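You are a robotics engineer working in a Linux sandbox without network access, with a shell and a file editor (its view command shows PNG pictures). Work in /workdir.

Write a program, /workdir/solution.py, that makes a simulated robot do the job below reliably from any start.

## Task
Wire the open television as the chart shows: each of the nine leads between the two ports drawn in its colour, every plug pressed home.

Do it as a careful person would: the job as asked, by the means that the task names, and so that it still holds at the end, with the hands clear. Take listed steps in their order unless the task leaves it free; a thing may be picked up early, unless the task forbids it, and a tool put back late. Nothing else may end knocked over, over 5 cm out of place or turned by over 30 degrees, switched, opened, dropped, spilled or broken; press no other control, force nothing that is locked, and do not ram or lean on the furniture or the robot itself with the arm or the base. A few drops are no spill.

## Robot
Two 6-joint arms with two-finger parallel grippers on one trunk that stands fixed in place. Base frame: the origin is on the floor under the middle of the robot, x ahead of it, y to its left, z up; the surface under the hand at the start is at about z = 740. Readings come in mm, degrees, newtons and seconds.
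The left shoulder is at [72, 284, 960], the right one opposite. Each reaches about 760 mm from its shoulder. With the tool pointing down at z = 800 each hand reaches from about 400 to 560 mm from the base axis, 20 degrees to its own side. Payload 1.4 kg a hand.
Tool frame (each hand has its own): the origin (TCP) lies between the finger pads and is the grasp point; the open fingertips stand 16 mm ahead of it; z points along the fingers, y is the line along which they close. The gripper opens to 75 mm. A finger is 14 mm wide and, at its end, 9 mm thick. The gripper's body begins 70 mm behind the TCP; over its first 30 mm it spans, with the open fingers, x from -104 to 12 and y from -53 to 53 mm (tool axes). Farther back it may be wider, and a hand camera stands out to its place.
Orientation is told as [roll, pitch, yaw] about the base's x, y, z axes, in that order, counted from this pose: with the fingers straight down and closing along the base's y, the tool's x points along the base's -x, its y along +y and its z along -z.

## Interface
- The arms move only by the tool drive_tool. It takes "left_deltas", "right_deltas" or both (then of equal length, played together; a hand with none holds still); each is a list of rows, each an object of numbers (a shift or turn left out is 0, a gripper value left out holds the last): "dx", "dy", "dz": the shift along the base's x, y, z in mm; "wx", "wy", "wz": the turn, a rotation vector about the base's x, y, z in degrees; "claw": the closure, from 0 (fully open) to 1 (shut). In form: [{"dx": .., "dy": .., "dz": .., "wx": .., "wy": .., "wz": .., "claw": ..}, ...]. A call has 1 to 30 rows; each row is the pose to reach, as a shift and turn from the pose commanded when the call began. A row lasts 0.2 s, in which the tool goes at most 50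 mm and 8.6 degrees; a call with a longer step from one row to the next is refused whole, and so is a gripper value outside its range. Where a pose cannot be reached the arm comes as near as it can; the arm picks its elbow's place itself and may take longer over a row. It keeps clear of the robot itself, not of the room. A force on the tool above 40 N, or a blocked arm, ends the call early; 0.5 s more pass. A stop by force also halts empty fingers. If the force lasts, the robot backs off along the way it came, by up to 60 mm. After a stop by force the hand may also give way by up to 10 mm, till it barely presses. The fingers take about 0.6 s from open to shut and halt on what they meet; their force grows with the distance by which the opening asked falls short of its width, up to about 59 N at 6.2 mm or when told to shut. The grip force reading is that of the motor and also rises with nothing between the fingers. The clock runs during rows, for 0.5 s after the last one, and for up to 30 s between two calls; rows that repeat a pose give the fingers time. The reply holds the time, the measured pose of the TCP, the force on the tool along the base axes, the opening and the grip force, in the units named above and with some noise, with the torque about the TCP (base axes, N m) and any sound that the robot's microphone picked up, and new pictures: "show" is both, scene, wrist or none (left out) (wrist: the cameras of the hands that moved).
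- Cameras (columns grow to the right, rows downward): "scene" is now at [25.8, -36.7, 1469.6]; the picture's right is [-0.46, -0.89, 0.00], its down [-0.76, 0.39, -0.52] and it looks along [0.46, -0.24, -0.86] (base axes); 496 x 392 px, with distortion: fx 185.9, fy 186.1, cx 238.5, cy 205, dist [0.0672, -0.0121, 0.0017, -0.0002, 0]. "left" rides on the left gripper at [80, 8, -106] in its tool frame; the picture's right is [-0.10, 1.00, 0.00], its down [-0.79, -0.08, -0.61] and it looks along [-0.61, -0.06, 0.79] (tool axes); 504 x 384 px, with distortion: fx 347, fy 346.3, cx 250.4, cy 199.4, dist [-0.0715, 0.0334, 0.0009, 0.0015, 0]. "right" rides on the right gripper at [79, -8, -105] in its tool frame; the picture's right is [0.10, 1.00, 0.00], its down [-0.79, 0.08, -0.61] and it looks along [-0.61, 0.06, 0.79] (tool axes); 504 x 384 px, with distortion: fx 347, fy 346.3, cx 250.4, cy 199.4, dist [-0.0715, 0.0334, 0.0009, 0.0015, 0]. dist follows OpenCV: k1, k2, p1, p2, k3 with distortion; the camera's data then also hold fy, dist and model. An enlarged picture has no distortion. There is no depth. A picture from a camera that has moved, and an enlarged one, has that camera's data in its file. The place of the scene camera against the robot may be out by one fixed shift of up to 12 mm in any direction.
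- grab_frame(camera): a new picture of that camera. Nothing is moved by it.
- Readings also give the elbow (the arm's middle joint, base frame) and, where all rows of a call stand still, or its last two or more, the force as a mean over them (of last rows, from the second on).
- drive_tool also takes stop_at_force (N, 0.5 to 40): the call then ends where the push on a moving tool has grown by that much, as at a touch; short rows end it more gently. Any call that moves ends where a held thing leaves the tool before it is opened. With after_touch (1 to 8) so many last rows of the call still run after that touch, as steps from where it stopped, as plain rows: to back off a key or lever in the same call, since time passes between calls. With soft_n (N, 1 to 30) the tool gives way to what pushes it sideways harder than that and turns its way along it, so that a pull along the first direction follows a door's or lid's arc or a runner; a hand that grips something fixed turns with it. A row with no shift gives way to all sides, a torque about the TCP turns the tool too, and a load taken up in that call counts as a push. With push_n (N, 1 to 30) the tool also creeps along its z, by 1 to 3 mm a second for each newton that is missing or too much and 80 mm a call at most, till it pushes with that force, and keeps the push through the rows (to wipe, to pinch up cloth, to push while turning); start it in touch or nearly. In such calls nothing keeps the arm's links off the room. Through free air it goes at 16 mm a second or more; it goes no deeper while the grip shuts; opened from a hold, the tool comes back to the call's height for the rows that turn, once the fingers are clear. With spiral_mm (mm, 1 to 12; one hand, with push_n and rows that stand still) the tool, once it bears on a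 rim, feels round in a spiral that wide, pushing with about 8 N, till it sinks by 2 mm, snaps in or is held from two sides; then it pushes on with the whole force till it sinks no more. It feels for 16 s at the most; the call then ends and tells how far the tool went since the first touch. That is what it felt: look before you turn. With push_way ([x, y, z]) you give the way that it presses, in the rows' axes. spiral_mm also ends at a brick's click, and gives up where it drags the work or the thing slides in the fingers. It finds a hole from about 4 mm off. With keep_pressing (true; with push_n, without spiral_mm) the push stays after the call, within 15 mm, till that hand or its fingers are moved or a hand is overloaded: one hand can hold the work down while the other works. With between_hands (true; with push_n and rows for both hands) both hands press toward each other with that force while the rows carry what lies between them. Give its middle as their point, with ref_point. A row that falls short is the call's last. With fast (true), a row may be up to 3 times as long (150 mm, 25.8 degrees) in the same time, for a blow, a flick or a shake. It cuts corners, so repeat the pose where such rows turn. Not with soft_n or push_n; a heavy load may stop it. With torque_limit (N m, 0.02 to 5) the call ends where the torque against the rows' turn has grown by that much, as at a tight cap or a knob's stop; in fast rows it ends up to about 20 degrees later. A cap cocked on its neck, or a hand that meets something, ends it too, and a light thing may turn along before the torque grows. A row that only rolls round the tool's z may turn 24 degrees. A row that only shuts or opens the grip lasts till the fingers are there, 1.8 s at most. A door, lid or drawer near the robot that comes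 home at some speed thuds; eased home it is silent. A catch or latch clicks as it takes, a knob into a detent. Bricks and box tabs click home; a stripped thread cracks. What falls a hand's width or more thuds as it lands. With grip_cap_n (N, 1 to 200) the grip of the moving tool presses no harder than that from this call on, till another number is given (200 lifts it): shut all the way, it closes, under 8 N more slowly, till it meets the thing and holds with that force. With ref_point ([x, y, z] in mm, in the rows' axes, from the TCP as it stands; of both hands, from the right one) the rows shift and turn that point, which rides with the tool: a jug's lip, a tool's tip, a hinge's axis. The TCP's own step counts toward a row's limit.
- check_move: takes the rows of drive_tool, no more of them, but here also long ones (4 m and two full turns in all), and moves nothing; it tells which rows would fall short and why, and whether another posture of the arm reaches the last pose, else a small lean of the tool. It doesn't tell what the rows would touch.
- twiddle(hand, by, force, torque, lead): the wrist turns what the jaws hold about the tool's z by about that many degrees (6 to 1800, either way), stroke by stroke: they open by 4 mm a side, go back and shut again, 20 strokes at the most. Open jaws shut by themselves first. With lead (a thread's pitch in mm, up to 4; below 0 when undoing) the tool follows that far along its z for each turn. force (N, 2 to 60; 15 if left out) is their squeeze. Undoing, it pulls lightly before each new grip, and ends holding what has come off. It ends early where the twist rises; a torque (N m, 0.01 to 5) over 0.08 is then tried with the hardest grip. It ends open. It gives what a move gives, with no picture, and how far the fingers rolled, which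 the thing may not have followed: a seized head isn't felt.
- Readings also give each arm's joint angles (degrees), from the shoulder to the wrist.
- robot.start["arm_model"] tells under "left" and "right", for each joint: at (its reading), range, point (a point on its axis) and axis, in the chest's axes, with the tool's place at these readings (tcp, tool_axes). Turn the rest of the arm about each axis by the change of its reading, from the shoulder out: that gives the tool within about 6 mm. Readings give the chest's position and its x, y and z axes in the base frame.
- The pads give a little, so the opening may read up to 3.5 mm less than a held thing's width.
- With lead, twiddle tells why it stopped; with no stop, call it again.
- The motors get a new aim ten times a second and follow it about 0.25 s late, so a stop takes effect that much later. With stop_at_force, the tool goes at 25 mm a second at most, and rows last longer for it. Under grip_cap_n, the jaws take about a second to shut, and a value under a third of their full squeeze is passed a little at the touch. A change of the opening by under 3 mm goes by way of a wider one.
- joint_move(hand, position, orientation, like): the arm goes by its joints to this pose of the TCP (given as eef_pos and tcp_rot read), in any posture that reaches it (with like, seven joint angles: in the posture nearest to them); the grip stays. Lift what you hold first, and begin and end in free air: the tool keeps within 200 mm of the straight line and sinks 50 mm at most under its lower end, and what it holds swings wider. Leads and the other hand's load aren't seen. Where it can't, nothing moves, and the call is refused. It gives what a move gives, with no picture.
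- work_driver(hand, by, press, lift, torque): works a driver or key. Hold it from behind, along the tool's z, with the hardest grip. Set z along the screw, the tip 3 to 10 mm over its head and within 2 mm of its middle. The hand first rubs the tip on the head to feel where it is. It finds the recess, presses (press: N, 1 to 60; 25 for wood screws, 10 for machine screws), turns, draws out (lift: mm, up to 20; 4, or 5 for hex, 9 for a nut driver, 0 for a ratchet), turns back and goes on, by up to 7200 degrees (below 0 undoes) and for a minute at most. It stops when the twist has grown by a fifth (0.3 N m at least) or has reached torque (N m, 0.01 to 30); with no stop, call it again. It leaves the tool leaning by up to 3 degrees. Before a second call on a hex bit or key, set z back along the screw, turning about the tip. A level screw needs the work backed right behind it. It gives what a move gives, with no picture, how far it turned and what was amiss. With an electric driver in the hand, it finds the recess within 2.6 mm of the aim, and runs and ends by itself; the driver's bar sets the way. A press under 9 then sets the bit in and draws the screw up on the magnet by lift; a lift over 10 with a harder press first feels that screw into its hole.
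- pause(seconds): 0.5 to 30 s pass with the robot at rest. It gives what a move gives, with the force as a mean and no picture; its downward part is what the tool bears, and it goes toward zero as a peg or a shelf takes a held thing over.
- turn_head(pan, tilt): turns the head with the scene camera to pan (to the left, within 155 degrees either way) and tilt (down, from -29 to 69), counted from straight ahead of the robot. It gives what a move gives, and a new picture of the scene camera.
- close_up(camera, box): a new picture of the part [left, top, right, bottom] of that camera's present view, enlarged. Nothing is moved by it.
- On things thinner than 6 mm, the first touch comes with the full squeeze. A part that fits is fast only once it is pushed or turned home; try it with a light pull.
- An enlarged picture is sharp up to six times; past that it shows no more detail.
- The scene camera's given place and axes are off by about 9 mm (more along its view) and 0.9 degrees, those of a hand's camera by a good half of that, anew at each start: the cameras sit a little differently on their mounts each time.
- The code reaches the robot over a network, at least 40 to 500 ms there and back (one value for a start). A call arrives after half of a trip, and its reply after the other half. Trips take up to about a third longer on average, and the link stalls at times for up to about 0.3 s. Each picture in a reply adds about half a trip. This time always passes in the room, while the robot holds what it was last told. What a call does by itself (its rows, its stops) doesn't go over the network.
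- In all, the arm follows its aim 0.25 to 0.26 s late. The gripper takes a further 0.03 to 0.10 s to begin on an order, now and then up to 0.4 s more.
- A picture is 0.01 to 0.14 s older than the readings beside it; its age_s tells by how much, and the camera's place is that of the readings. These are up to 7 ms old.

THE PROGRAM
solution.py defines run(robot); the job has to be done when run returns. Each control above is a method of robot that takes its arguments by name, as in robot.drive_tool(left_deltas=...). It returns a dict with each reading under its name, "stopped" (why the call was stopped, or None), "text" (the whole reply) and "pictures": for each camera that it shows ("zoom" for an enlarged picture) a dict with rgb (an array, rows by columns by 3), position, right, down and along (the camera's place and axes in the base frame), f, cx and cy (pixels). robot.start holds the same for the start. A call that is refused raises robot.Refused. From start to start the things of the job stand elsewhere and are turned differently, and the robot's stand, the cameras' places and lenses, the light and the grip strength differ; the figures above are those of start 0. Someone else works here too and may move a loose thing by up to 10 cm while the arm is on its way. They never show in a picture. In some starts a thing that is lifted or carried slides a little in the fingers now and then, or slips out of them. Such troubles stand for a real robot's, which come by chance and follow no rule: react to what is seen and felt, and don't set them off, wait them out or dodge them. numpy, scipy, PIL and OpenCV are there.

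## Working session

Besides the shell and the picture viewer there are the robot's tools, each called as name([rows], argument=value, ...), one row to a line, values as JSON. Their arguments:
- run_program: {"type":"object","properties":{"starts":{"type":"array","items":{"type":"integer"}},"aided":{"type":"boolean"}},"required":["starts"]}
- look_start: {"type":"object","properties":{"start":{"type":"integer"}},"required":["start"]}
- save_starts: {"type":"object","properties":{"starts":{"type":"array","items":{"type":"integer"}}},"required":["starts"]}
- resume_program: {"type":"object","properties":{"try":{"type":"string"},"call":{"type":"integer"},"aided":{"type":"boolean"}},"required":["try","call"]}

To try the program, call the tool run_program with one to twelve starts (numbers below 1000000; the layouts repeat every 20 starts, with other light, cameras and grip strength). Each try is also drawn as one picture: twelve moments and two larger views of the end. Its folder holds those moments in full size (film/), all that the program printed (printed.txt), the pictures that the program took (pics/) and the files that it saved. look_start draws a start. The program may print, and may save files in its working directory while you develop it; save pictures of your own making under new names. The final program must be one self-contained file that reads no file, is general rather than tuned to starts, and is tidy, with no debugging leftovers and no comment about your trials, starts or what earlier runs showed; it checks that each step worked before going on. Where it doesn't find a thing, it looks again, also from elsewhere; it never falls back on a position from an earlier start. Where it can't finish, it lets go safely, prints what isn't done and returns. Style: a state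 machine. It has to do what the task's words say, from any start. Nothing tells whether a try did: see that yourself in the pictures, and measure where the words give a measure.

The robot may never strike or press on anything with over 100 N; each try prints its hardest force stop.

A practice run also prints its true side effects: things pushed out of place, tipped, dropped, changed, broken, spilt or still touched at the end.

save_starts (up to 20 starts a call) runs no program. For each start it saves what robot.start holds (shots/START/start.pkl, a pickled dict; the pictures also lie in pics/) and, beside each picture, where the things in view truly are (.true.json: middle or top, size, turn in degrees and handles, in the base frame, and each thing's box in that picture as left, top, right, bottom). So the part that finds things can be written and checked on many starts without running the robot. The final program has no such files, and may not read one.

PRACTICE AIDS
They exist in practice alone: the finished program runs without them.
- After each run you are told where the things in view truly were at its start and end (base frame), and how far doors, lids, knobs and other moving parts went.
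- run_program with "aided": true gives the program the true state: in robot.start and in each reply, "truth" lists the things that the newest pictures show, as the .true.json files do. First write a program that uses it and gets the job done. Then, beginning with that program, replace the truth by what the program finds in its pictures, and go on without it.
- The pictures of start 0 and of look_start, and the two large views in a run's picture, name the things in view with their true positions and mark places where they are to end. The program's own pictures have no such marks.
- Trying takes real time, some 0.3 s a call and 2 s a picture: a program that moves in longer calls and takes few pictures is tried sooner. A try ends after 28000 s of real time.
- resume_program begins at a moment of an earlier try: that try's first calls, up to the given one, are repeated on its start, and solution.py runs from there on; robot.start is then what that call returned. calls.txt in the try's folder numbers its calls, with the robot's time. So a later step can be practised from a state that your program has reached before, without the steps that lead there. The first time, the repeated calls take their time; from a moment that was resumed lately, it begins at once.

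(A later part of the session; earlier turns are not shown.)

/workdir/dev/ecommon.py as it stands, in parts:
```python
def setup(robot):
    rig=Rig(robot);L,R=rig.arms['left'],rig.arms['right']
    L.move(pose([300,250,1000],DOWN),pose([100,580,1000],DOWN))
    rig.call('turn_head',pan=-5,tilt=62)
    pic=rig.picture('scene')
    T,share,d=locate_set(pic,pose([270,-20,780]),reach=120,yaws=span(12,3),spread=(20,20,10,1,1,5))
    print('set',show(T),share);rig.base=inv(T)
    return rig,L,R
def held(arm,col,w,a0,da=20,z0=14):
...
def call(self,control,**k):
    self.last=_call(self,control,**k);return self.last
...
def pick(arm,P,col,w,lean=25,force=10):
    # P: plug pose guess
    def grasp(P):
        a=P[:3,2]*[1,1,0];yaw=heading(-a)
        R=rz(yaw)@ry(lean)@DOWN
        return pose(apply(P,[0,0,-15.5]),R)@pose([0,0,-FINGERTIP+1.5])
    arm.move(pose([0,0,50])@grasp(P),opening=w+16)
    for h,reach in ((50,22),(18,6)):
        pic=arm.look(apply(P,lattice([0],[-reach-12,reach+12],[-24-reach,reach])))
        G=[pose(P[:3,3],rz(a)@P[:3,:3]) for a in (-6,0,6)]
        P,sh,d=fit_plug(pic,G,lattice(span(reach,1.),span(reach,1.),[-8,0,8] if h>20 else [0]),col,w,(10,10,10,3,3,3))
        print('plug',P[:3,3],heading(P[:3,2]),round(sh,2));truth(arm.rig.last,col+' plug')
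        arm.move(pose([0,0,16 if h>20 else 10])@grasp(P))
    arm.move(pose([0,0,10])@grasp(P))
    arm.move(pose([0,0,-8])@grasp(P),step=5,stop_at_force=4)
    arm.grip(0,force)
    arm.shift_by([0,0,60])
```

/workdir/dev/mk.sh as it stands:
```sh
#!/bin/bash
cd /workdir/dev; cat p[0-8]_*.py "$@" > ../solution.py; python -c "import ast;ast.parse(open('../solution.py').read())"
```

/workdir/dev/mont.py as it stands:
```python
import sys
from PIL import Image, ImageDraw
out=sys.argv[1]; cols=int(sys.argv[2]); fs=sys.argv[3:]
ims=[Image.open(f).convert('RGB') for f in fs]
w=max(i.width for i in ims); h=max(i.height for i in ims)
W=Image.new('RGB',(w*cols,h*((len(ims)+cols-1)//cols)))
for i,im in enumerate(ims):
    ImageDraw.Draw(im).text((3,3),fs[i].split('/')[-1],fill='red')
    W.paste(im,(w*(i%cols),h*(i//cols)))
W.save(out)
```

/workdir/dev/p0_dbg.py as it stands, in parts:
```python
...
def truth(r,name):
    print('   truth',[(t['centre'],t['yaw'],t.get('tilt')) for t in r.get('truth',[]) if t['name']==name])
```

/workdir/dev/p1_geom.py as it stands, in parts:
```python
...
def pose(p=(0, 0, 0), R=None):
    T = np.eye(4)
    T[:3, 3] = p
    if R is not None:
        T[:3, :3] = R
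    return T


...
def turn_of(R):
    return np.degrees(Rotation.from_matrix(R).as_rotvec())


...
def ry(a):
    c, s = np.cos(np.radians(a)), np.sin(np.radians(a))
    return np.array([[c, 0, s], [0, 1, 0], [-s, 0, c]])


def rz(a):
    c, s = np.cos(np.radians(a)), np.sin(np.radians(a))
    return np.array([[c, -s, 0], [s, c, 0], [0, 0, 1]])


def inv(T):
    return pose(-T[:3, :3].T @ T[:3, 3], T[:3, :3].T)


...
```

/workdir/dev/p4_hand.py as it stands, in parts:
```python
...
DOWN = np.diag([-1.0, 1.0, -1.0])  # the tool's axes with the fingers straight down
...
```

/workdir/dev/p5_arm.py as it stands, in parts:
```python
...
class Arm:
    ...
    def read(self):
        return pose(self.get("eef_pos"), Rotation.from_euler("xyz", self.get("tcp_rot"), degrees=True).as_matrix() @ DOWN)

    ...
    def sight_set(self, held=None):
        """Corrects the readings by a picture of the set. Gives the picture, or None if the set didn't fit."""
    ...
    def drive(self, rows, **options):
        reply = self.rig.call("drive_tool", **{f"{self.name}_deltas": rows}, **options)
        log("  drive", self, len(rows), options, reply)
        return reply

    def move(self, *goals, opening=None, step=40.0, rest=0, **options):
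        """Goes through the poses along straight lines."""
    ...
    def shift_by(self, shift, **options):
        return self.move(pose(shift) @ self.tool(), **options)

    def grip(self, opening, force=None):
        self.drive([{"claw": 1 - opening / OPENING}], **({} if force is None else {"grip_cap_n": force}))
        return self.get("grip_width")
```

run_program(starts=[0], aided=true)

```text
start 0: the program ran to its end; ended at 43 s after 41 calls; force stops 0; side effects: tw yellow a is still touched; picture: runs/012_start0/film.png
truly, at the start (base frame, mm): yellow lead middle [388.0, -165.0, 746.0]; yellow plug middle [275.0, -165.0, 748.0], turned -90.0 degrees; yellow plug middle [501.0, -165.0, 748.0], turned -90.0 degrees; blue lead middle [388.0, -200.0, 746.0]; blue plug middle [275.0, -200.0, 748.0], turned -90.0 degrees; blue plug middle [501.0, -200.0, 748.0], turned -90.0 degrees; brown lead middle [388.0, -235.0, 746.0]; brown plug middle [275.0, -235.0, 748.0], turned -90.0 degrees; brown plug middle [501.0, -235.0, 748.0], turned -90.0 degrees; green lead middle [388.0, -270.0, 746.0]; green plug middle [275.0, -270.0, 748.0], turned -90.0 degrees; green plug middle [501.0, -270.0, 748.0], turned -90.0 degrees; white lead middle [388.0, -305.0, 746.0]; white plug middle [275.0, -305.0, 748.0], turned -90.0 degrees; white plug middle [501.0, -305.0, 748.0], turned -90.0 degrees; pink lead middle [388.0, -340.0, 746.0]
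truly, at the end (base frame, mm): yellow lead middle [402.0, -70.0, 805.0]; yellow plug middle [323.0, -18.0, 821.0], turned -90.0 degrees; yellow plug middle [460.0, -149.0, 753.0], turned -154.0 degrees; blue lead middle [388.0, -200.0, 746.0]; blue plug middle [275.0, -200.0, 748.0], turned -90.0 degrees; blue plug middle [501.0, -200.0, 748.0], turned -90.0 degrees; brown lead middle [388.0, -235.0, 746.0]; brown plug middle [275.0, -235.0, 748.0], turned -90.0 degrees; brown plug middle [501.0, -235.0, 748.0], turned -90.0 degrees; green lead middle [388.0, -270.0, 746.0]; green plug middle [275.0, -270.0, 748.0], turned -90.0 degrees; green plug middle [501.0, -270.0, 748.0], turned -90.0 degrees; white lead middle [388.0, -305.0, 746.0]; white plug middle [275.0, -305.0, 748.0], turned -90.0 degrees; white plug middle [501.0, -305.0, 748.0], turned -90.0 degrees; pink lead middle [388.0, -340.0, 746.0]
  -0.5] F [ 0.5 -0.4  0.3] w 10.1 9.6 
sight [-0.   0.1 -0.1 -0.1 -0.   0. ] 0.9 [0.1 0.1 0.2 0.1 0.1 0.1]
  r t=28 n=1 [ 91.7   5.3  25.4   0.3 -15.2  -0.5] F [ 0.4 -0.3 -0.3] w 10.2 7.2 
  r t=30 n=3 [ 86.8   3.7  22.5  -0.1 -14.7  -0.3] F [ 3.3  2.8 -0.2] w 10.2 6.7 
   truth [([344.0, -17.0, 789.0], -90.0, 52), ([470.0, -157.0, 751.0], -167.0, 61)]
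held: body [-1.2  1.  20.9] tip [12.   0.3 29. ] rot [ 2.1 58.4 -1.5] 0.75 world [82.5  4.1 -8.6 -2.2 43.8  0.8]
  r t=31 n=3 [ 83.9   3.   21.9  -0.2 -14.7  -0.3] F [ 2.   0.8 -0.4] w 10.2 7.3 
   truth [([342.0, -17.0, 789.0], -90.0, 52), ([470.0, -158.0, 751.0], -167.0, 61)]
held: body [-0.9  1.  20.6] tip [12.2  0.3 28.7] rot [ 2.1 58.3 -1.4] 0.75 world [79.3  3.3 -9.  -2.2 43.6  0.7]
  r t=33 n=3 [ 82.8   3.8  24.7  -0.2 -15.5  -0.6] F [ 2.1  1.1 -0.1] w 10.2 6.9 
   truth [([341.0, -17.0, 792.0], -90.0, 52), ([471.0, -158.0, 751.0], -167.0, 61)]
held: body [ 0.2  0.9 17.1] tip [10.7  0.3 28.5] rot [ 1.2 42.6 -2.7] 0.69 world [80.2  4.  -5.7 -1.5 27.1  1.9]
  r t=35 n=3 [ 82.4   3.8  26.5   0.  -16.2  -0.8] F [ 2.1  0.6 -1. ] w 10.2 6.6 
   truth [([341.0, -17.0, 794.0], -90.0, 51), ([471.0, -158.0, 751.0], -167.0, 61)]
held: body [-0.6  1.  19.9] tip [12.4  0.3 28.4] rot [ 2.2 57.1 -1.5] 0.79 world [78.4  4.2 -4.2 -1.9 40.9  0.5]
  r t=37 n=3 [ 80.9   4.1  28.5   0.4 -16.8  -0.9] F [3.8 2.7 0. ] w 10.2 6.8 
   truth [([340.0, -16.0, 795.0], -90.0, 50), ([471.0, -157.0, 751.0], -164.0, 61)]
held: body [-1.1  1.  21.9] tip [13.4  0.4 27.5] rot [ 2.  68.9 -1.4] 0.78 world [76.   4.9 -1.7 -1.3 52.1  0.5]
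  r t=39 n=3 [ 73.2   3.5  28.9   0.2 -16.1  -0.5] F [ 1.   0.8 -0.1] w 10.2 7.0 
   truth [([331.0, -17.0, 796.0], -90.0, 51), ([471.0, -155.0, 751.0], -156.0, 61)]
held: body [ 0.2  0.9 19.5] tip [13.7  0.3 27. ] rot [ 1.8 60.8 -1.8] 0.75 world [67.5  4.  -0.9 -1.6 44.8  1.1]
  r t=40 n=3 [ 66.8   4.1  28.7  -0.  -15.7  -0.5] F [ 1.4  0.2 -0.4] w 10.2 6.4 
   truth [([325.0, -17.0, 796.0], -90.0, 51), ([469.0, -153.0, 751.0], -153.0, 61)]
held: body [-0.8  1.  21.4] tip [13.3  0.5 27.8] rot [ 1.6 65.5 -1.1] 0.75 world [61.5  4.7 -1.7 -1.5 49.8  0.5]
  r t=42 n=1 [ 66.7   3.   28.9  -0.1 -15.3  -0.6] F [-2.5 -0.8  0.7] w 10.2 7.0 
  r t=43 n=1 [ 65.7   1.5  54.8  -0.4 -15.   -0.5] F [ 0.4 -0.4 -0.9] w 10.2 6.8 
   truth [([323.0, -18.0, 821.0], -90.0, 52), ([460.0, -149.0, 753.0], -154.0, 62)]
held: body [-0.5  1.  20.7] tip [13.4  0.4 27.5] rot [ 1.8 64.1 -1.4] 0.76 world [59.9  1.7 24.8 -2.  49.1  0.5]
```

```bash
cd /workdir; head -42 runs/012_start0/printed.txt | cut -c1-220; python dev/mont.py dev/a.png 4 $(ls runs/012_start0/pics/*.png | tail -n 14 | head -n 12); python -c "
from PIL import Image
i=Image.open('dev/a.png');i.resize((i.width*3//4,i.height*3//4)).save('dev/a.png')"
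```

```text
  l t=5 n=18 [  99.1  579.4 1000.2    0.3    0.4   -0.2] F [-0.9 -2.2 -1.8] w 75.0 0.2 
set [233.   -9.3 804.2   0.6   0.6   1.5] 0.6388533566877296
  r t=10 n=8 [102.5  -1.7 111.5   0.1  -0.1   0.1] F [1.5 1.4 0.5] w 75.1 0.0 
sight [ 20.4  10.4 -16.4  -2.5   1.4   0.4] 0.95 [0.2 0.1 0.3 0.1 0.2 0.1]
  r t=12 n=5 [  25.  -139.9   33.8    0.1   24.7   -1.3] F [ 2.6  1.2 -0.7] w 27.5 0.1 
plug [   3.5 -147.7  -38.6] 179.8564884634664 0.86
   truth [([275.0, -165.0, 748.0], -90.0, 90), ([501.0, -165.0, 748.0], -90.0, 90)]
  r t=13 n=2 [  22.9 -147.6  -10.5    0.2   25.1   -0.3] F [-2.7  0.3  2.3] w 27.5 0.1 
plug [   5.1 -147.7  -39.3] 179.89155908995767 0.81
   truth [([275.0, -165.0, 748.0], -90.0, 90), ([501.0, -165.0, 748.0], -90.0, 90)]
  r t=15 n=1 [  24.  -150.7  -19.4    0.1   25.4    0. ] F [-2.8 -0.5  1. ] w 27.5 0.1 
  r t=15 n=1 [  27.6 -149.2  -19.4    0.2   25.    -0. ] F [-2.4 -0.8  2.2] w 27.5 0.1 
  r t=17 n=4 [  27.8 -148.3  -19.9    0.2   25.1    0.1] F [-0.3 -0.5  0.5] w 27.5 0.5 stopped in row 3 (right hand): the force on the tool changed by as much as was asked; the commanded pose now lies on the row's line, 
  r t=18 n=1 [  28.8 -148.9  -19.9   -0.1   25.    -0.2] F [0.9 0.3 0. ] w 10.1 9.5 
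  r t=20 n=2 [  28.9 -149.2   37.3   -0.1   25.1   -0.2] F [ 2.5  1.8 -1.6] w 10.1 9.4 
   truth [([276.0, -166.0, 806.0], -90.0, 90), ([493.0, -165.0, 749.0], -90.0, 82)]
held: body [ 0.4  1.  19. ] tip [14.2  0.2 26.1] rot [ 2.1 62.6 -2.2] 0.75 world [   5.  -149.    19.7   -1.6   87.7    2.4]
  r t=22 n=8 [ 89.    4.5  60.2  -0.  -15.1   0.4] F [-2.9 -3.5 -1.2] w 10.1 10.3 
sight [ 4.3 -0.5  0.4 -0.1 -0.1 -0.6] 0.91 [0.2 0.1 0.2 0.1 0.1 0.1]
   truth [([342.0, -15.0, 826.0], -88.0, 52), ([466.0, -150.0, 753.0], -156.0, 60)]
held: body [ 0.5  0.9 19. ] tip [13.8  0.3 27. ] rot [ 2.1 59.  -1.7] 0.66 world [78.8  4.  29.  -2.8 43.8  2.3]
  r t=24 n=1 [ 89.7   6.3  37.6  -0.2 -14.9   0.4] F [-1.2 -0.9  0. ] w 10.1 10.0 
sight [ 1.2  0.9 -0.5  0.1 -0.  -0.2] 0.9 [0.1 0.1 0.2 0.1 0.1 0.1]
  r t=25 n=1 [ 93.2   9.3  32.3   0.2 -15.3  -0.2] F [ 2.9  2.7 -0.7] w 10.1 9.8 
  r t=27 n=4 [ 91.6   5.4  25.3   0.3 -15.   -0.5] F [ 0.5 -0.4  0.3] w 10.1 9.6 
sight [-0.   0.1 -0.1 -0.1 -0.   0. ] 0.9 [0.1 0.1 0.2 0.1 0.1 0.1]
  r t=28 n=1 [ 91.7   5.3  25.4   0.3 -15.2  -0.5] F [ 0.4 -0.3 -0.3] w 10.2 7.2 
  r t=30 n=3 [ 86.8   3.7  22.5  -0.1 -14.7  -0.3] F [ 3.3  2.8 -0.2] w 10.2 6.7 
   truth [([344.0, -17.0, 789.0], -90.0, 52), ([470.0, -157.0, 751.0], -167.0, 61)]
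held: body [-1.2  1.  20.9] tip [12.   0.3 29. ] rot [ 2.1 58.4 -1.5] 0.75 world [82.5  4.1 -8.6 -2.2 43.8  0.8]
  r t=31 n=3 [ 83.9   3.   21.9  -0.2 -14.7  -0.3] F [ 2.   0.8 -0.4] w 10.2 7.3 
   truth [([342.0, -17.0, 789.0], -90.0, 52), ([470.0, -158.0, 751.0], -167.0, 61)]
held: body [-0.9  1.  20.6] tip [12.2  0.3 28.7] rot [ 2.1 58.3 -1.4] 0.75 world [79.3  3.3 -9.  -2.2 43.6  0.7]
  r t=33 n=3 [ 82.8   3.8  24.7  -0.2 -15.5  -0.6] F [ 2.1  1.1 -0.1] w 10.2 6.9 
   truth [([341.0, -17.0, 792.0], -90.0, 52), ([471.0, -158.0, 751.0], -167.0, 61)]
held: body [ 0.2  0.9 17.1] tip [10.7  0.3 28.5] rot [ 1.2 42.6 -2.7] 0.69 world [80.2  4.  -5.7 -1.5 27.1  1.9]
  r t=35 n=3 [ 82.4   3.8  26.5   0.  -16.2  -0.8] F [ 2.1  0.6 -1. ] w 10.2 6.6 
   truth [([341.0, -17.0, 794.0], -90.0, 51), ([471.0, -158.0, 751.0], -167.0, 61)]
held: body [-0.6  1.  19.9] tip [12.4  0.3 28.4] rot [ 2.2 57.1 -1.5] 0.79 world [78.4  4.2 -4.2 -1.9 40.9  0.5]
  r t=37 n=3 [ 80.9   4.1  28.5   0.4 -16.8  -0.9] F [3.8 2.7 0. ] w 10.2 6.8 
   truth [([340.0, -16.0, 795.0], -90.0, 50), ([471.0, -157.0, 751.0], -164.0, 61)]
held: body [-1.1  1.  21.9] tip [13.4  0.4 27.5] rot [ 2.  68.9 -1.4] 0.78 world [76.   4.9 -1.7 -1.3 52.1  0.5]
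```

View /workdir/dev/a.png

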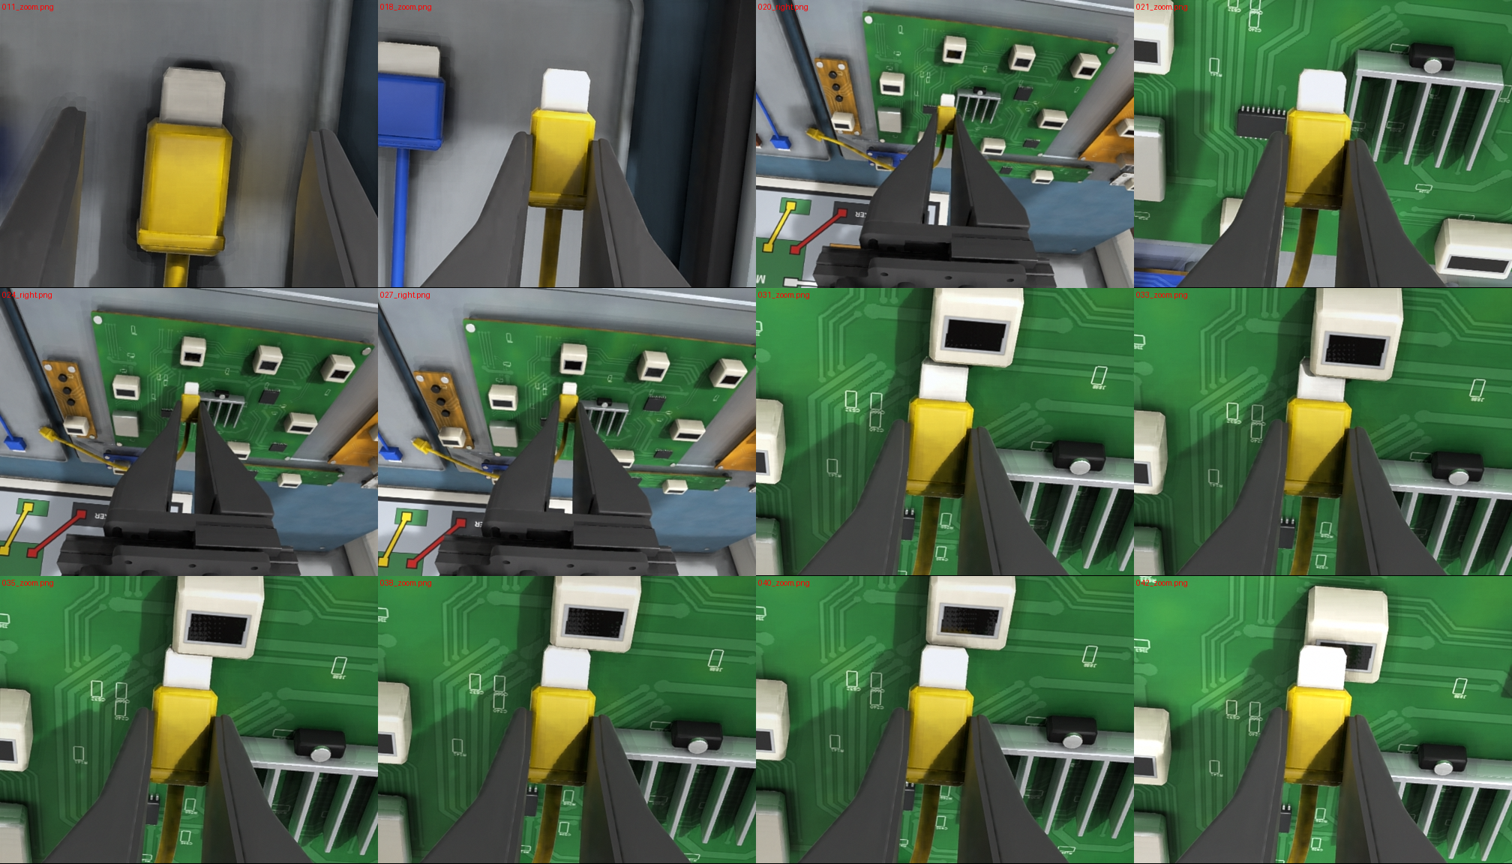

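```bash
cd /workdir/dev; sed -i 's/opening=w+16/opening=w+10/' ecommon.py; cat > e9.py <<'E'
def run(robot):
    rig,L,R=setup(robot)
    R.move(pose([100,0,110],DOWN));R.sight_set()
    P=inv(pose([256,-20,788],rz(1.3)))@pose([262,-200,748],ry(-90))
    pick(R,P,'blue',18,force=2)
    H=held(R,'blue',18,65)
    S=np.array([70,6,0.])
    lean=ry(-15)@DOWN
    def tip_at(p,Rm): return pose(np.array(p)-Rm@H[:3,3],Rm)
    R.move(pose([60,-60,90],lean),tip_at(S+[12,0,30],lean));R.sight_set(H)
    H=held(R,'blue',18,65)
    R.move(tip_at(S+[12,0,8],lean));R.sight_set(H)
    R.move(tip_at(S+[12,0,0],lean))
    R.move(tip_at(S+[12,0,-12],lean),step=3,stop_at_force=4)
    a=65
    for k in range(8):
        R.shift_by([-4,0,0],step=2)
        H=held(R,'blue',18,a);a=turn_of(H[:3,:3])[1]
    R.shift_by([5,0,30])
    H=held(R,'blue',18,a)
E
./mk.sh ecommon.py e9.py
cat > v.sh <<'E'
#!/bin/bash
# v.sh run cols scale pics...
cd /workdir; d=$(ls -d runs/$1*); cols=$2; sc=$3; shift 3
python - $d $cols $sc "$@" <<'P'
import sys,glob
from PIL import Image,ImageDraw
d,cols,sc=sys.argv[1],int(sys.argv[2]),float(sys.argv[3]);al=sorted(glob.glob(d+'/pics/*.png'));fs=[]
for a in sys.argv[4:]:
    if a.startswith('t'): fs+=al[-int(a[1:]):]
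    elif '-' in a: lo,hi=map(int,a.split('-'));fs+=[f for f in al if lo<=int(f.split('/')[-1].split('_')[0])<=hi]
    else: fs+=[f for f in al if int(f.split('/')[-1].split('_')[0])==int(a)]
w,h=int(504*sc),int(384*sc);W=Image.new('RGB',(w*cols,h*((len(fs)+cols-1)//cols)))
for i,f in enumerate(fs):
    im=Image.open(f).convert('RGB').resize((w,h),Image.LANCZOS);ImageDraw.Draw(im).text((3,3),f.split('/')[-1][:-4],fill='red');W.paste(im,(w*(i%cols),h*(i//cols)))
W.save('dev/a.png')
P
E
chmod +x v.sh
```

```text
(no output)
```

run_program(starts=[0], aided=true)

```text
start 0: the program ran to its end; ended at 44 s after 40 calls; force stops 0; side effects: tw blue a is still touched; picture: runs/013_start0/film.png
truly, at the start (base frame, mm): yellow lead middle [388.0, -165.0, 746.0]; yellow plug middle [275.0, -165.0, 748.0], turned -90.0 degrees; yellow plug middle [501.0, -165.0, 748.0], turned -90.0 degrees; blue lead middle [388.0, -200.0, 746.0]; blue plug middle [275.0, -200.0, 748.0], turned -90.0 degrees; blue plug middle [501.0, -200.0, 748.0], turned -90.0 degrees; brown lead middle [388.0, -235.0, 746.0]; brown plug middle [275.0, -235.0, 748.0], turned -90.0 degrees; brown plug middle [501.0, -235.0, 748.0], turned -90.0 degrees; green lead middle [388.0, -270.0, 746.0]; green plug middle [275.0, -270.0, 748.0], turned -90.0 degrees; green plug middle [501.0, -270.0, 748.0], turned -90.0 degrees; white lead middle [388.0, -305.0, 746.0]; white plug middle [275.0, -305.0, 748.0], turned -90.0 degrees; white plug middle [501.0, -305.0, 748.0], turned -90.0 degrees; pink lead middle [388.0, -340.0, 746.0]
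truly, at the end (base frame, mm): yellow lead middle [388.0, -163.0, 746.0]; yellow plug middle [275.0, -165.0, 748.0], turned -90.0 degrees; yellow plug middle [501.0, -163.0, 748.0], turned -93.0 degrees; blue lead middle [395.0, -72.0, 804.0]; blue plug middle [318.0, -17.0, 817.0], turned -89.0 degrees; blue plug middle [448.0, -156.0, 754.0], turned -156.0 degrees; brown lead middle [388.0, -235.0, 746.0]; brown plug middle [275.0, -235.0, 748.0], turned -90.0 degrees; brown plug middle [501.0, -235.0, 748.0], turned -90.0 degrees; green lead middle [388.0, -270.0, 746.0]; green plug middle [275.0, -270.0, 748.0], turned -90.0 degrees; green plug middle [501.0, -270.0, 748.0], turned -90.0 degrees; white lead middle [388.0, -305.0, 746.0]; white plug middle [275.0, -305.0, 748.0], turned -90.0 degrees; white plug middle [501.0, -305.0, 748.0], turned -90.0 degrees; pink lead middle [388.0, -340.0, 746.0]
 r t=28 n=3 [ 86.8   4.7  21.4  -0.5 -14.6  -0.1] F [ 1.5  1.2 -0.3] w 17.8 6.8 
   truth [([344.0, -15.0, 792.0], -89.0, 53), ([451.0, -158.0, 754.0], -166.0, 62)]
held: body [-1.7  0.7 18.2] tip [12.8  0.5 23.6] rot [ 0.8 69.7 -0.5] 0.73 world [80.3  5.  -4.6 -1.2 55.1 -0.1]
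  r t=30 n=3 [ 84.1   5.3  21.7  -0.5 -14.7  -0.2] F [2.7 1.5 0.1] w 17.8 6.4 
   truth [([342.0, -15.0, 792.0], -90.0, 53), ([451.0, -158.0, 754.0], -165.0, 62)]
held: body [-3.5  0.6 19.4] tip [ 9.   0.2 28.6] rot [ 1.5 53.7 -0.7] 0.76 world [82.6  5.3 -8.2 -1.8 39.   0.1]
  r t=32 n=3 [ 83.6   5.3  21.6  -0.4 -15.5  -0.4] F [ 2.7  0.7 -0.4] w 17.8 7.0 
   truth [([342.0, -15.0, 792.0], -90.0, 52), ([451.0, -158.0, 754.0], -165.0, 62)]
held: body [-3.3  0.6 19.1] tip [ 9.3  0.2 28.2] rot [ 1.5 54.1 -0.7] 0.76 world [82.2  5.4 -8.  -1.7 38.6 -0.1]
  r t=34 n=3 [ 83.    5.7  22.7  -0.3 -16.2  -0.6] F [ 4.8  4.  -1.6] w 17.8 6.6 
   truth [([341.0, -14.0, 793.0], -90.0, 51), ([451.0, -158.0, 754.0], -165.0, 62)]
held: body [-2.7  0.8 19. ] tip [10.9  0.7 26.4] rot [ 1.1 61.4  1.1] 0.75 world [79.9  6.3 -5.7 -0.9 45.3 -2. ]
  r t=36 n=3 [ 82.5   5.9  23.6  -0.2 -16.9  -0.9] F [ 3.9  1.6 -1.4] w 17.8 6.3 
   truth [([341.0, -14.0, 794.0], -90.0, 50), ([451.0, -158.0, 754.0], -165.0, 62)]
held: body [-2.2  0.7 18.6] tip [12.   0.5 24.8] rot [ 1.2 66.4  0.4] 0.74 world [78.2  6.5 -3.6 -0.7 49.5 -1.4]
  r t=38 n=3 [ 81.9   5.9  23.7   0.  -17.5  -1.1] F [ 3.8  0.9 -0.3] w 17.8 6.5 
   truth [([341.0, -14.0, 794.0], -90.0, 49), ([451.0, -158.0, 754.0], -165.0, 62)]
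held: body [-2.2  0.7 18.6] tip [12.1  0.5 24.7] rot [ 1.2 66.6  0.1] 0.71 world [77.9  6.5 -3.5 -0.5 49.1 -1.2]
  r t=40 n=3 [ 81.    6.5  24.5   0.2 -18.1  -1.2] F [3.4 0.9 0.4] w 17.8 6.6 
   truth [([341.0, -14.0, 795.0], -90.0, 48), ([451.0, -158.0, 754.0], -165.0, 62)]
held: body [-2.   0.7 18.4] tip [12.2  0.4 24.5] rot [ 1.2 66.7 -0.3] 0.72 world [77.   7.2 -2.6 -0.4 48.6 -0.9]
  r t=42 n=3 [ 68.8   8.6  25.9   0.2 -17.2  -0.5] F [1.8 0.3 0.8] w 17.4 5.8 
   truth [([327.0, -12.0, 796.0], -89.0, 49), ([451.0, -158.0, 754.0], -165.0, 62)]
held: body [-2.   0.7 18.3] tip [12.4  0.4 24. ] rot [ 1.2 68.  -0.2] 0.8 world [64.1  9.1 -0.8 -0.7 50.9 -0.3]
  r t=44 n=1 [ 61.3   3.1  46.6  -1.  -15.   -0. ] F [-0.1 -0.9 -0.4] w 17.4 5.5 
   truth [([318.0, -17.0, 817.0], -89.0, 51), ([448.0, -156.0, 754.0], -156.0, 63)]
held: body [-1.5  0.5 17.6] tip [13.   0.2 23.1] rot [ 2.  69.1  1.3] 0.77 world [54.7  2.9 20.9 -2.6 54.1 -2.1]
```

```bash
cd /workdir; head -32 runs/013_start0/printed.txt | tail -n 25| cut -c1-170; dev/v.sh 013 4 0.6 t8
```

```text
  r t=13 n=1 [  20.1 -184.3   -9.6    0.1   25.3   -0.2] F [-0.3  1.1  1.9] w 28.2 0.1 
plug [   3.3 -182.7  -38.2] 179.87165326981287 0.89
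   truth [([275.0, -200.0, 748.0], -90.0, 90), ([501.0, -200.0, 748.0], -90.0, 90)]
  r t=14 n=1 [  23.5 -185.1  -17.3   -0.1   25.1   -0.2] F [-3.6 -0.5  0.6] w 28.2 0.1 
  r t=15 n=1 [  25.1 -183.8  -18.4   -0.2   24.9   -0.1] F [-1.4 -0.5 -0.1] w 28.2 0.0 
  r t=16 n=4 [  25.2 -183.4  -22.7   -0.2   25.    -0. ] F [ 1.7  0.7 -0.3] w 28.2 0.2 stopped in row 4 (right hand): the force on the tool changed by as much as was aske
  r t=19 n=1 [  25.3 -183.7  -22.7   -0.1   25.1    0.1] F [-1.7 -1.8  0.5] w 17.8 6.6 
  r t=20 n=2 [  25.4 -184.3   34.9   -0.2   25.4    0.1] F [-3.4 -1.3  0.2] w 17.8 6.8 
   truth [([276.0, -202.0, 806.0], -90.0, 90), ([493.0, -200.0, 749.0], -90.0, 82)]
held: body [-1.7  0.3 18.2] tip [12.7  0.3 23.8] rot [ 0.4 68.9  0.4] 0.87 world [   3.8 -184.1   18.8   -0.8   94.3   -0.4]
  r t=23 n=8 [ 86.6   3.7  57.5   0.3 -15.3  -0. ] F [-1.2 -1.8 -0.6] w 17.8 6.8 
sight [ 3.8 -1.4  0.5 -0.  -0.1 -0.6] 0.92 [0.2 0.1 0.2 0.1 0.1 0.1]
   truth [([340.0, -16.0, 827.0], -88.0, 52), ([451.0, -158.0, 754.0], -166.0, 62)]
held: body [-1.7  0.7 18.1] tip [12.8  0.5 23.6] rot [ 0.5 69.5 -0.5] 0.75 world [77.   2.8 30.  -0.7 54.   1.1]
  r t=24 n=1 [ 88.    6.8  34.6   0.1 -15.1   0.5] F [-1.5 -1.7  0.9] w 17.8 6.8 
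sight [ 0.7  0.9 -0.3  0.1 -0.1 -0.1] 0.91 [0.1 0.1 0.2 0.1 0.1 0.1]
  r t=26 n=1 [ 90.1   8.4  28.4   0.1 -15.4  -0.3] F [0.3 0.3 0.1] w 17.8 6.6 
  r t=27 n=5 [ 89.6   5.6  21.7  -0.4 -14.7  -0.1] F [ 0.  -1.3 -0.6] w 17.8 6.4 stopped in row 5 (right hand): the force on the tool changed by as much as was asked; the
  r t=28 n=3 [ 86.8   4.7  21.4  -0.5 -14.6  -0.1] F [ 1.5  1.2 -0.3] w 17.8 6.8 
   truth [([344.0, -15.0, 792.0], -89.0, 53), ([451.0, -158.0, 754.0], -166.0, 62)]
held: body [-1.7  0.7 18.2] tip [12.8  0.5 23.6] rot [ 0.8 69.7 -0.5] 0.73 world [80.3  5.  -4.6 -1.2 55.1 -0.1]
  r t=30 n=3 [ 84.1   5.3  21.7  -0.5 -14.7  -0.2] F [2.7 1.5 0.1] w 17.8 6.4 
   truth [([342.0, -15.0, 792.0], -90.0, 53), ([451.0, -158.0, 754.0], -165.0, 62)]
held: body [-3.5  0.6 19.4] tip [ 9.   0.2 28.6] rot [ 1.5 53.7 -0.7] 0.76 world [82.6  5.3 -8.2 -1.8 39.   0.1]
  r t=32 n=3 [ 83.6   5.3  21.6  -0.4 -15.5  -0.4] F [ 2.7  0.7 -0.4] w 17.8 7.0 
```

View /workdir/dev/a.png

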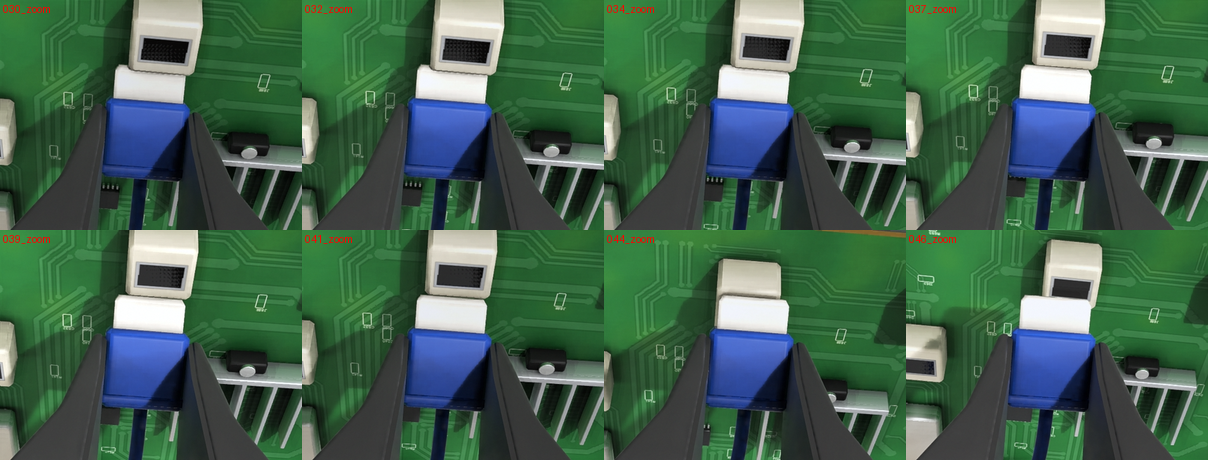

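```bash
cd /workdir/dev; cat > e10.py <<'E'
def run(robot):
    rig,L,R=setup(robot)
    R.move(pose([100,0,110],DOWN));R.sight_set()
    P=inv(pose([256,-20,788],rz(1.3)))@pose([262,-200,748],ry(-90))
    pick(R,P,'blue',18,force=2)
    lean=ry(-15)@DOWN
    R.move(pose([30,-185,5],lean))
    truth(rig.call('grab_frame',camera='right'),'blue plug')
    R.shift_by([0,0,-25],step=5,stop_at_force=8)
    for f in (2,4,6,9,12):
        R.drive([{}]*6,push_n=f,push_way=[0,0,-1])
        held(R,'blue',18,70)
    R.shift_by([0,0,15])
    R.grip(30,200)
    R.move(pose([30,-185,5],DOWN))
    for w in (20,16,12): R.grip(w)
    P=inv(pose([256,-20,788],rz(1.3)))@pose([262,-235,748],ry(-90))
    R.grip(24)
    R.move(pose([20,-218,-10],DOWN));R.move(pose([20,-218,-20],DOWN))
    R.shift_by([0,0,-10],step=5,stop_at_force=6)
    for w in (14.5,14,13.7,13.4,13,12): 
        R.grip(24);R.grip(w);R.drive([{}]*3)
E
./mk.sh ecommon.py e10.py
```

```text
(no output)
```

run_program(starts=[0], aided=true)

```text
start 0: the program ran to its end; ended at 66 s after 55 calls; force stops 0; side effects: tw brown a is still touched; picture: runs/014_start0/film.png
truly, at the start (base frame, mm): yellow lead middle [388.0, -165.0, 746.0]; yellow plug middle [275.0, -165.0, 748.0], turned -90.0 degrees; yellow plug middle [501.0, -165.0, 748.0], turned -90.0 degrees; blue lead middle [388.0, -200.0, 746.0]; blue plug middle [275.0, -200.0, 748.0], turned -90.0 degrees; blue plug middle [501.0, -200.0, 748.0], turned -90.0 degrees; brown lead middle [388.0, -235.0, 746.0]; brown plug middle [275.0, -235.0, 748.0], turned -90.0 degrees; brown plug middle [501.0, -235.0, 748.0], turned -90.0 degrees; green lead middle [388.0, -270.0, 746.0]; green plug middle [275.0, -270.0, 748.0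], turned -90.0 degrees; green plug middle [501.0, -270.0, 748.0], turned -90.0 degrees; white lead middle [388.0, -305.0, 746.0]; white plug middle [275.0, -305.0, 748.0], turned -90.0 degrees; white plug middle [501.0, -305.0, 748.0], turned -90.0 degrees; pink lead middle [388.0, -340.0, 746.0]
truly, at the end (base frame, mm): yellow lead middle [388.0, -165.0, 746.0]; yellow plug middle [275.0, -165.0, 748.0], turned -90.0 degrees; yellow plug middle [501.0, -165.0, 748.0], turned -90.0 degrees; blue lead middle [389.0, -201.0, 746.0]; blue plug middle [276.0, -203.0, 748.0], turned -89.0 degrees; blue plug middle [502.0, -200.0, 748.0], turned -90.0 degrees; brown lead middle [388.0, -235.0, 746.0]; brown plug middle [275.0, -235.0, 749.0], turned -89.0 degrees; green lead middle [388.0, -270.0, 746.0]; green plug middle [275.0, -270.0, 748.0], turned -90.0 degrees; white lead middle [388.0, -305.0, 746.0]; white plug middle [275.0, -305.0, 748.0], turned -90.0 degrees; white plug middle [501.0, -305.0, 748.0], turned -90.0 degrees; pink lead middle [388.0, -340.0, 746.0]; pink plug middle [275.0, -340.0, 748.0], turned -90.0 degrees; pink plug middle [501.0, -340.0, 748.0], turned -90.0 degrees
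5.2   -1.3    0.2  -14.5    0.2] F [-0.7  0.4 -1.1] w 29.4 0.0 
  r t=34 n=2 [  30.3 -185.6    7.4   -0.1   -1.    -0.3] F [-2.1 -0.1 -0.7] w 29.4 0.1 
  r t=35 n=1 [  31.1 -185.5    6.7   -0.3   -0.7   -0.3] F [-1.  -0.5 -0.4] w 19.5 0.0 
  r t=37 n=1 [  31.1 -185.3    6.7   -0.3   -0.7   -0.2] F [ 0.3 -0.1  0.5] w 15.3 0.1 
  r t=38 n=1 [  31.  -185.2    6.7   -0.3   -0.7   -0.2] F [ 0.4 -0.6  0.4] w 11.5 0.0 
  r t=39 n=1 [  31.1 -185.3    6.7   -0.3   -0.7   -0.2] F [-1.  -0.3 -0.4] w 23.6 0.1 
  r t=40 n=1 [  24.3 -217.9   -9.6   -0.    -0.    -0.2] F [ 2.8  1.5 -0.4] w 23.6 0.2 
  r t=41 n=1 [  18.5 -219.9  -19.4   -0.1   -0.     0. ] F [2.3 1.2 0. ] w 23.6 0.0 
  r t=42 n=3 [  18.1 -218.8  -25.7   -0.1   -0.     0.2] F [ 0.8 -0.3  1.5] w 23.6 0.1 stopped in row 3 (right hand): the force on the tool changed by as much as was asked; the commanded pose now lies on the row's line, as far along as the tool got
  r t=43 n=1 [  18.1 -218.8  -25.8   -0.1   -0.     0.2] F [ 0.9 -0.1  0.6] w 23.6 0.1 
  r t=44 n=1 [  17.6 -218.2  -25.4    0.3    0.1    0.2] F [ 1.5 -0.1 -0.4] w 14.3 0.0 
  r t=46 n=3 [  17.6 -218.2  -25.4    0.3    0.1    0.2] F [ 0.7  0.1 -0.2] w 14.3 0.1 
  r t=47 n=1 [  17.5 -218.   -25.4    0.3    0.1    0.2] F [ 0.5 -0.6 -0.8] w 23.5 0.1 
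  r t=48 n=1 [  17.4 -218.   -25.4    0.3    0.1    0.2] F [0.9 0.6 1.3] w 13.9 1.8 
  r t=49 n=3 [  17.4 -218.   -25.4    0.3    0.2    0.3] F [ 1.1 -0.2 -1.2] w 13.9 2.1 
  r t=50 n=1 [  17.1 -217.9  -25.5    0.4    0.2    0.3] F [0.6 0.4 1.5] w 23.6 0.1 
  r t=56 n=1 [  17.1 -218.7  -25.4    0.4    0.2    0.2] F [0.2 0.4 0.1] w 14.2 0.6 
  r t=57 n=3 [  17.1 -218.7  -25.4    0.4    0.2    0.2] F [ 0.9  0.8 -0.4] w 14.2 0.0 
  r t=58 n=1 [  17.1 -218.6  -25.4    0.4    0.2    0.2] F [-0.6 -0.9 -0.1] w 24.0 0.1 
  r t=59 n=1 [  17.3 -218.4  -25.5    0.4    0.2    0.3] F [-0.5 -0.7 -0.1] w 13.6 4.3 
  r t=60 n=3 [  17.3 -218.4  -25.5    0.4    0.2    0.3] F [-0.1  0.1  0.8] w 13.6 4.5 
  r t=61 n=1 [  17.1 -218.1  -25.4    0.4    0.2    0.3] F [ 0.7  0.5 -0.3] w 23.9 0.0 
  r t=62 n=1 [  17.1 -218.5  -25.4    0.4    0.2    0.2] F [ 0.4  0.9 -0.5] w 13.4 5.5 
  r t=63 n=3 [  17.1 -218.5  -25.4    0.4    0.2    0.2] F [0.5 0.3 0.5] w 13.4 5.9 
  r t=64 n=1 [  17.1 -218.4  -25.4    0.4    0.2    0.2] F [ 0.1 -0.7  0.1] w 23.7 0.1 
  r t=65 n=1 [  17.  -218.7  -25.5    0.4    0.2    0.2] F [-0.4  0.6  0.3] w 13.2 10.7 
  r t=66 n=3 [  17.  -218.7  -25.5    0.4    0.2    0.2] F [-0.7  0.3  0.2] w 13.2 10.2
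```

```bash
cd /workdir; head -36 runs/014_start0/printed.txt | tail -n 22| cut -c1-270; dev/v.sh 014 3 0.6 t6
```

```text
  r t=20 n=2 [  26.7 -185.7   35.2    0.    25.    -0.3] F [-0.2  0.7 -1.8] w 17.7 6.1 
  r t=22 n=6 [  30.9 -184.8    7.6    0.1  -14.6    0.3] F [1.8 1.4 0.2] w 17.7 6.3 
   truth [([287.0, -203.0, 777.0], -88.0, 52), ([500.0, -200.0, 750.0], -89.0, 75)]
  r t=24 n=6 [  31.4 -184.4  -11.6    0.3  -14.8    0.2] F [-0.3 -0.8  1.5] w 17.7 6.5 right hand out of reach, approached as far as the arm can: row 6 (row 6: the arm would meet the robot's body; short by 4.0 mm and 0.0 degrees)
  r t=25 n=6 [  31.4 -184.4  -11.6    0.3  -14.8    0.2] F [0.5 0.  0.2] w 17.7 6.5 right hand out of reach, approached as far as the arm can: row 1 (row 1: the arm would meet the robot's body; short by 0.0 mm and 0.0 degrees)
   truth [([287.0, -202.0, 759.0], -88.0, 51), ([503.0, -200.0, 749.0], -90.0, 79)]
held: body [-0.3  0.2 18.5] tip [14.3  0.2 23.8] rot [ 1.2 69.8  1.4] 0.82 world [  23.7 -184.1  -38.3   -0.8   54.9   -1.2]
  r t=27 n=6 [  31.3 -184.1  -12.4    0.3  -14.9    0.3] F [ 0.1 -1.4  1.1] w 17.7 6.7 right hand out of reach, approached as far as the arm can: row 1 (row 1: the arm would meet the robot's body; short by 0.0 mm and 0.0 degrees)
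   truth [([287.0, -202.0, 758.0], -88.0, 51), ([504.0, -200.0, 749.0], -90.0, 80)]
held: body [-0.3  0.2 18.5] tip [14.2  0.2 23.9] rot [ 1.2 69.8  1.4] 0.83 world [  23.7 -183.9  -39.2   -0.9   54.9   -1.1]
  r t=28 n=6 [  31.4 -184.   -13.     0.4  -14.8    0.2] F [-1.3 -0.2  1.2] w 17.7 6.5 right hand out of reach, approached as far as the arm can: row 1 (row 1: the arm would meet the robot's body; short by 0.0 mm and 0.0 degrees)
   truth [([287.0, -202.0, 757.0], -88.0, 51), ([504.0, -200.0, 749.0], -90.0, 80)]
held: body [-0.4  0.4 18.6] tip [14.2  0.3 24. ] rot [ 0.6 69.7 -0.2] 0.77 world [  23.8 -183.6  -39.8   -0.4   54.9    0.5]
  r t=29 n=6 [  31.6 -183.9  -14.2    0.3  -14.8    0.2] F [0.  0.1 0.7] w 17.7 6.3 right hand out of reach, approached as far as the arm can: row 1 (row 1: the arm would meet the robot's body; short by 0.0 mm and 0.0 degrees)
   truth [([287.0, -202.0, 756.0], -88.0, 51), ([504.0, -200.0, 749.0], -90.0, 81)]
held: body [-0.3  0.3 18.6] tip [14.2  0.2 23.9] rot [ 1.2 69.8  1.3] 0.83 world [  24.  -183.7  -41.    -0.9   54.9   -1.1]
  r t=31 n=6 [  31.6 -183.9  -14.2    0.3  -14.8    0.2] F [ 0.3 -0.6  1.7] w 17.7 6.4 right hand out of reach, approached as far as the arm can: row 1 (row 1: the arm would meet the robot's body; short by 0.0 mm and 0.0 degrees)
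   truth [([287.0, -202.0, 756.0], -88.0, 51), ([504.0, -200.0, 749.0], -90.0, 81)]
held: body [-0.4  0.3 18.7] tip [14.1  0.1 24.1] rot [ 0.4 69.8 -0.7] 0.8 world [  24.1 -183.8  -41.1   -0.4   54.9    0.9]
  r t=32 n=1 [  29.4 -185.1   -1.6    0.2  -14.6    0.3] F [ 0.9  0.5 -2.5] w 17.7 6.7 
  r t=33 n=1 [  30.3 -185.2   -1.3    0.2  -14.5    0.2] F [-0.7  0.4 -1.1] w 29.4 0.0 
  r t=34 n=2 [  30.3 -185.6    7.4   -0.1   -1.    -0.3] F [-2.1 -0.1 -0.7] w 29.4 0.1 
```

View /workdir/dev/a.png

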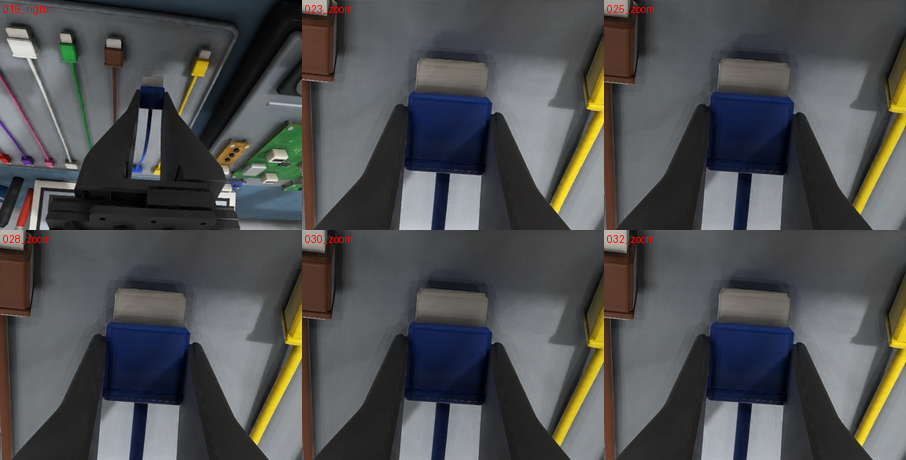

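```bash
cd /workdir/dev; python - <<'E'
s=open('ecommon.py').read()
s=s.replace("""    arm.move(pose([0,0,-8])@grasp(P),step=5,stop_at_force=4)
    arm.grip(0,force)""","""    arm.move(pose([0,0,-4])@grasp(P),step=5)
    if force: arm.grip(0,force)
    else: arm.grip(w-0.4)""")
open('ecommon.py','w').write(s)
E
cat > e10.py <<'E'
def run(robot):
    rig,L,R=setup(robot)
    R.move(pose([100,0,110],DOWN));R.sight_set()
    for col,w,y,force in (('blue',18,-200,2),('brown',14,-235,0)):
        P=inv(pose([256,-20,788],rz(1.3)))@pose([262,y,748],ry(-90))
        pick(R,P,col,w,force=force)
        lean=ry(-25)@DOWN
        R.move(pose([90,y+5,5],lean))
        held(R,col,w,70)
        R.shift_by([0,0,-17],step=5)
        for f in (1,2,4,6,9,12):
            R.drive([{}]*8,push_n=f,push_way=[0,0,-1])
            held(R,col,w,70)
        R.shift_by([0,0,25])
        R.move(pose([25,y+16,-5],ry(10)@DOWN))
        R.grip(30,200)
        R.shift_by([0,0,45])
E
./mk.sh ecommon.py e10.py
```

```text
(no output)
```

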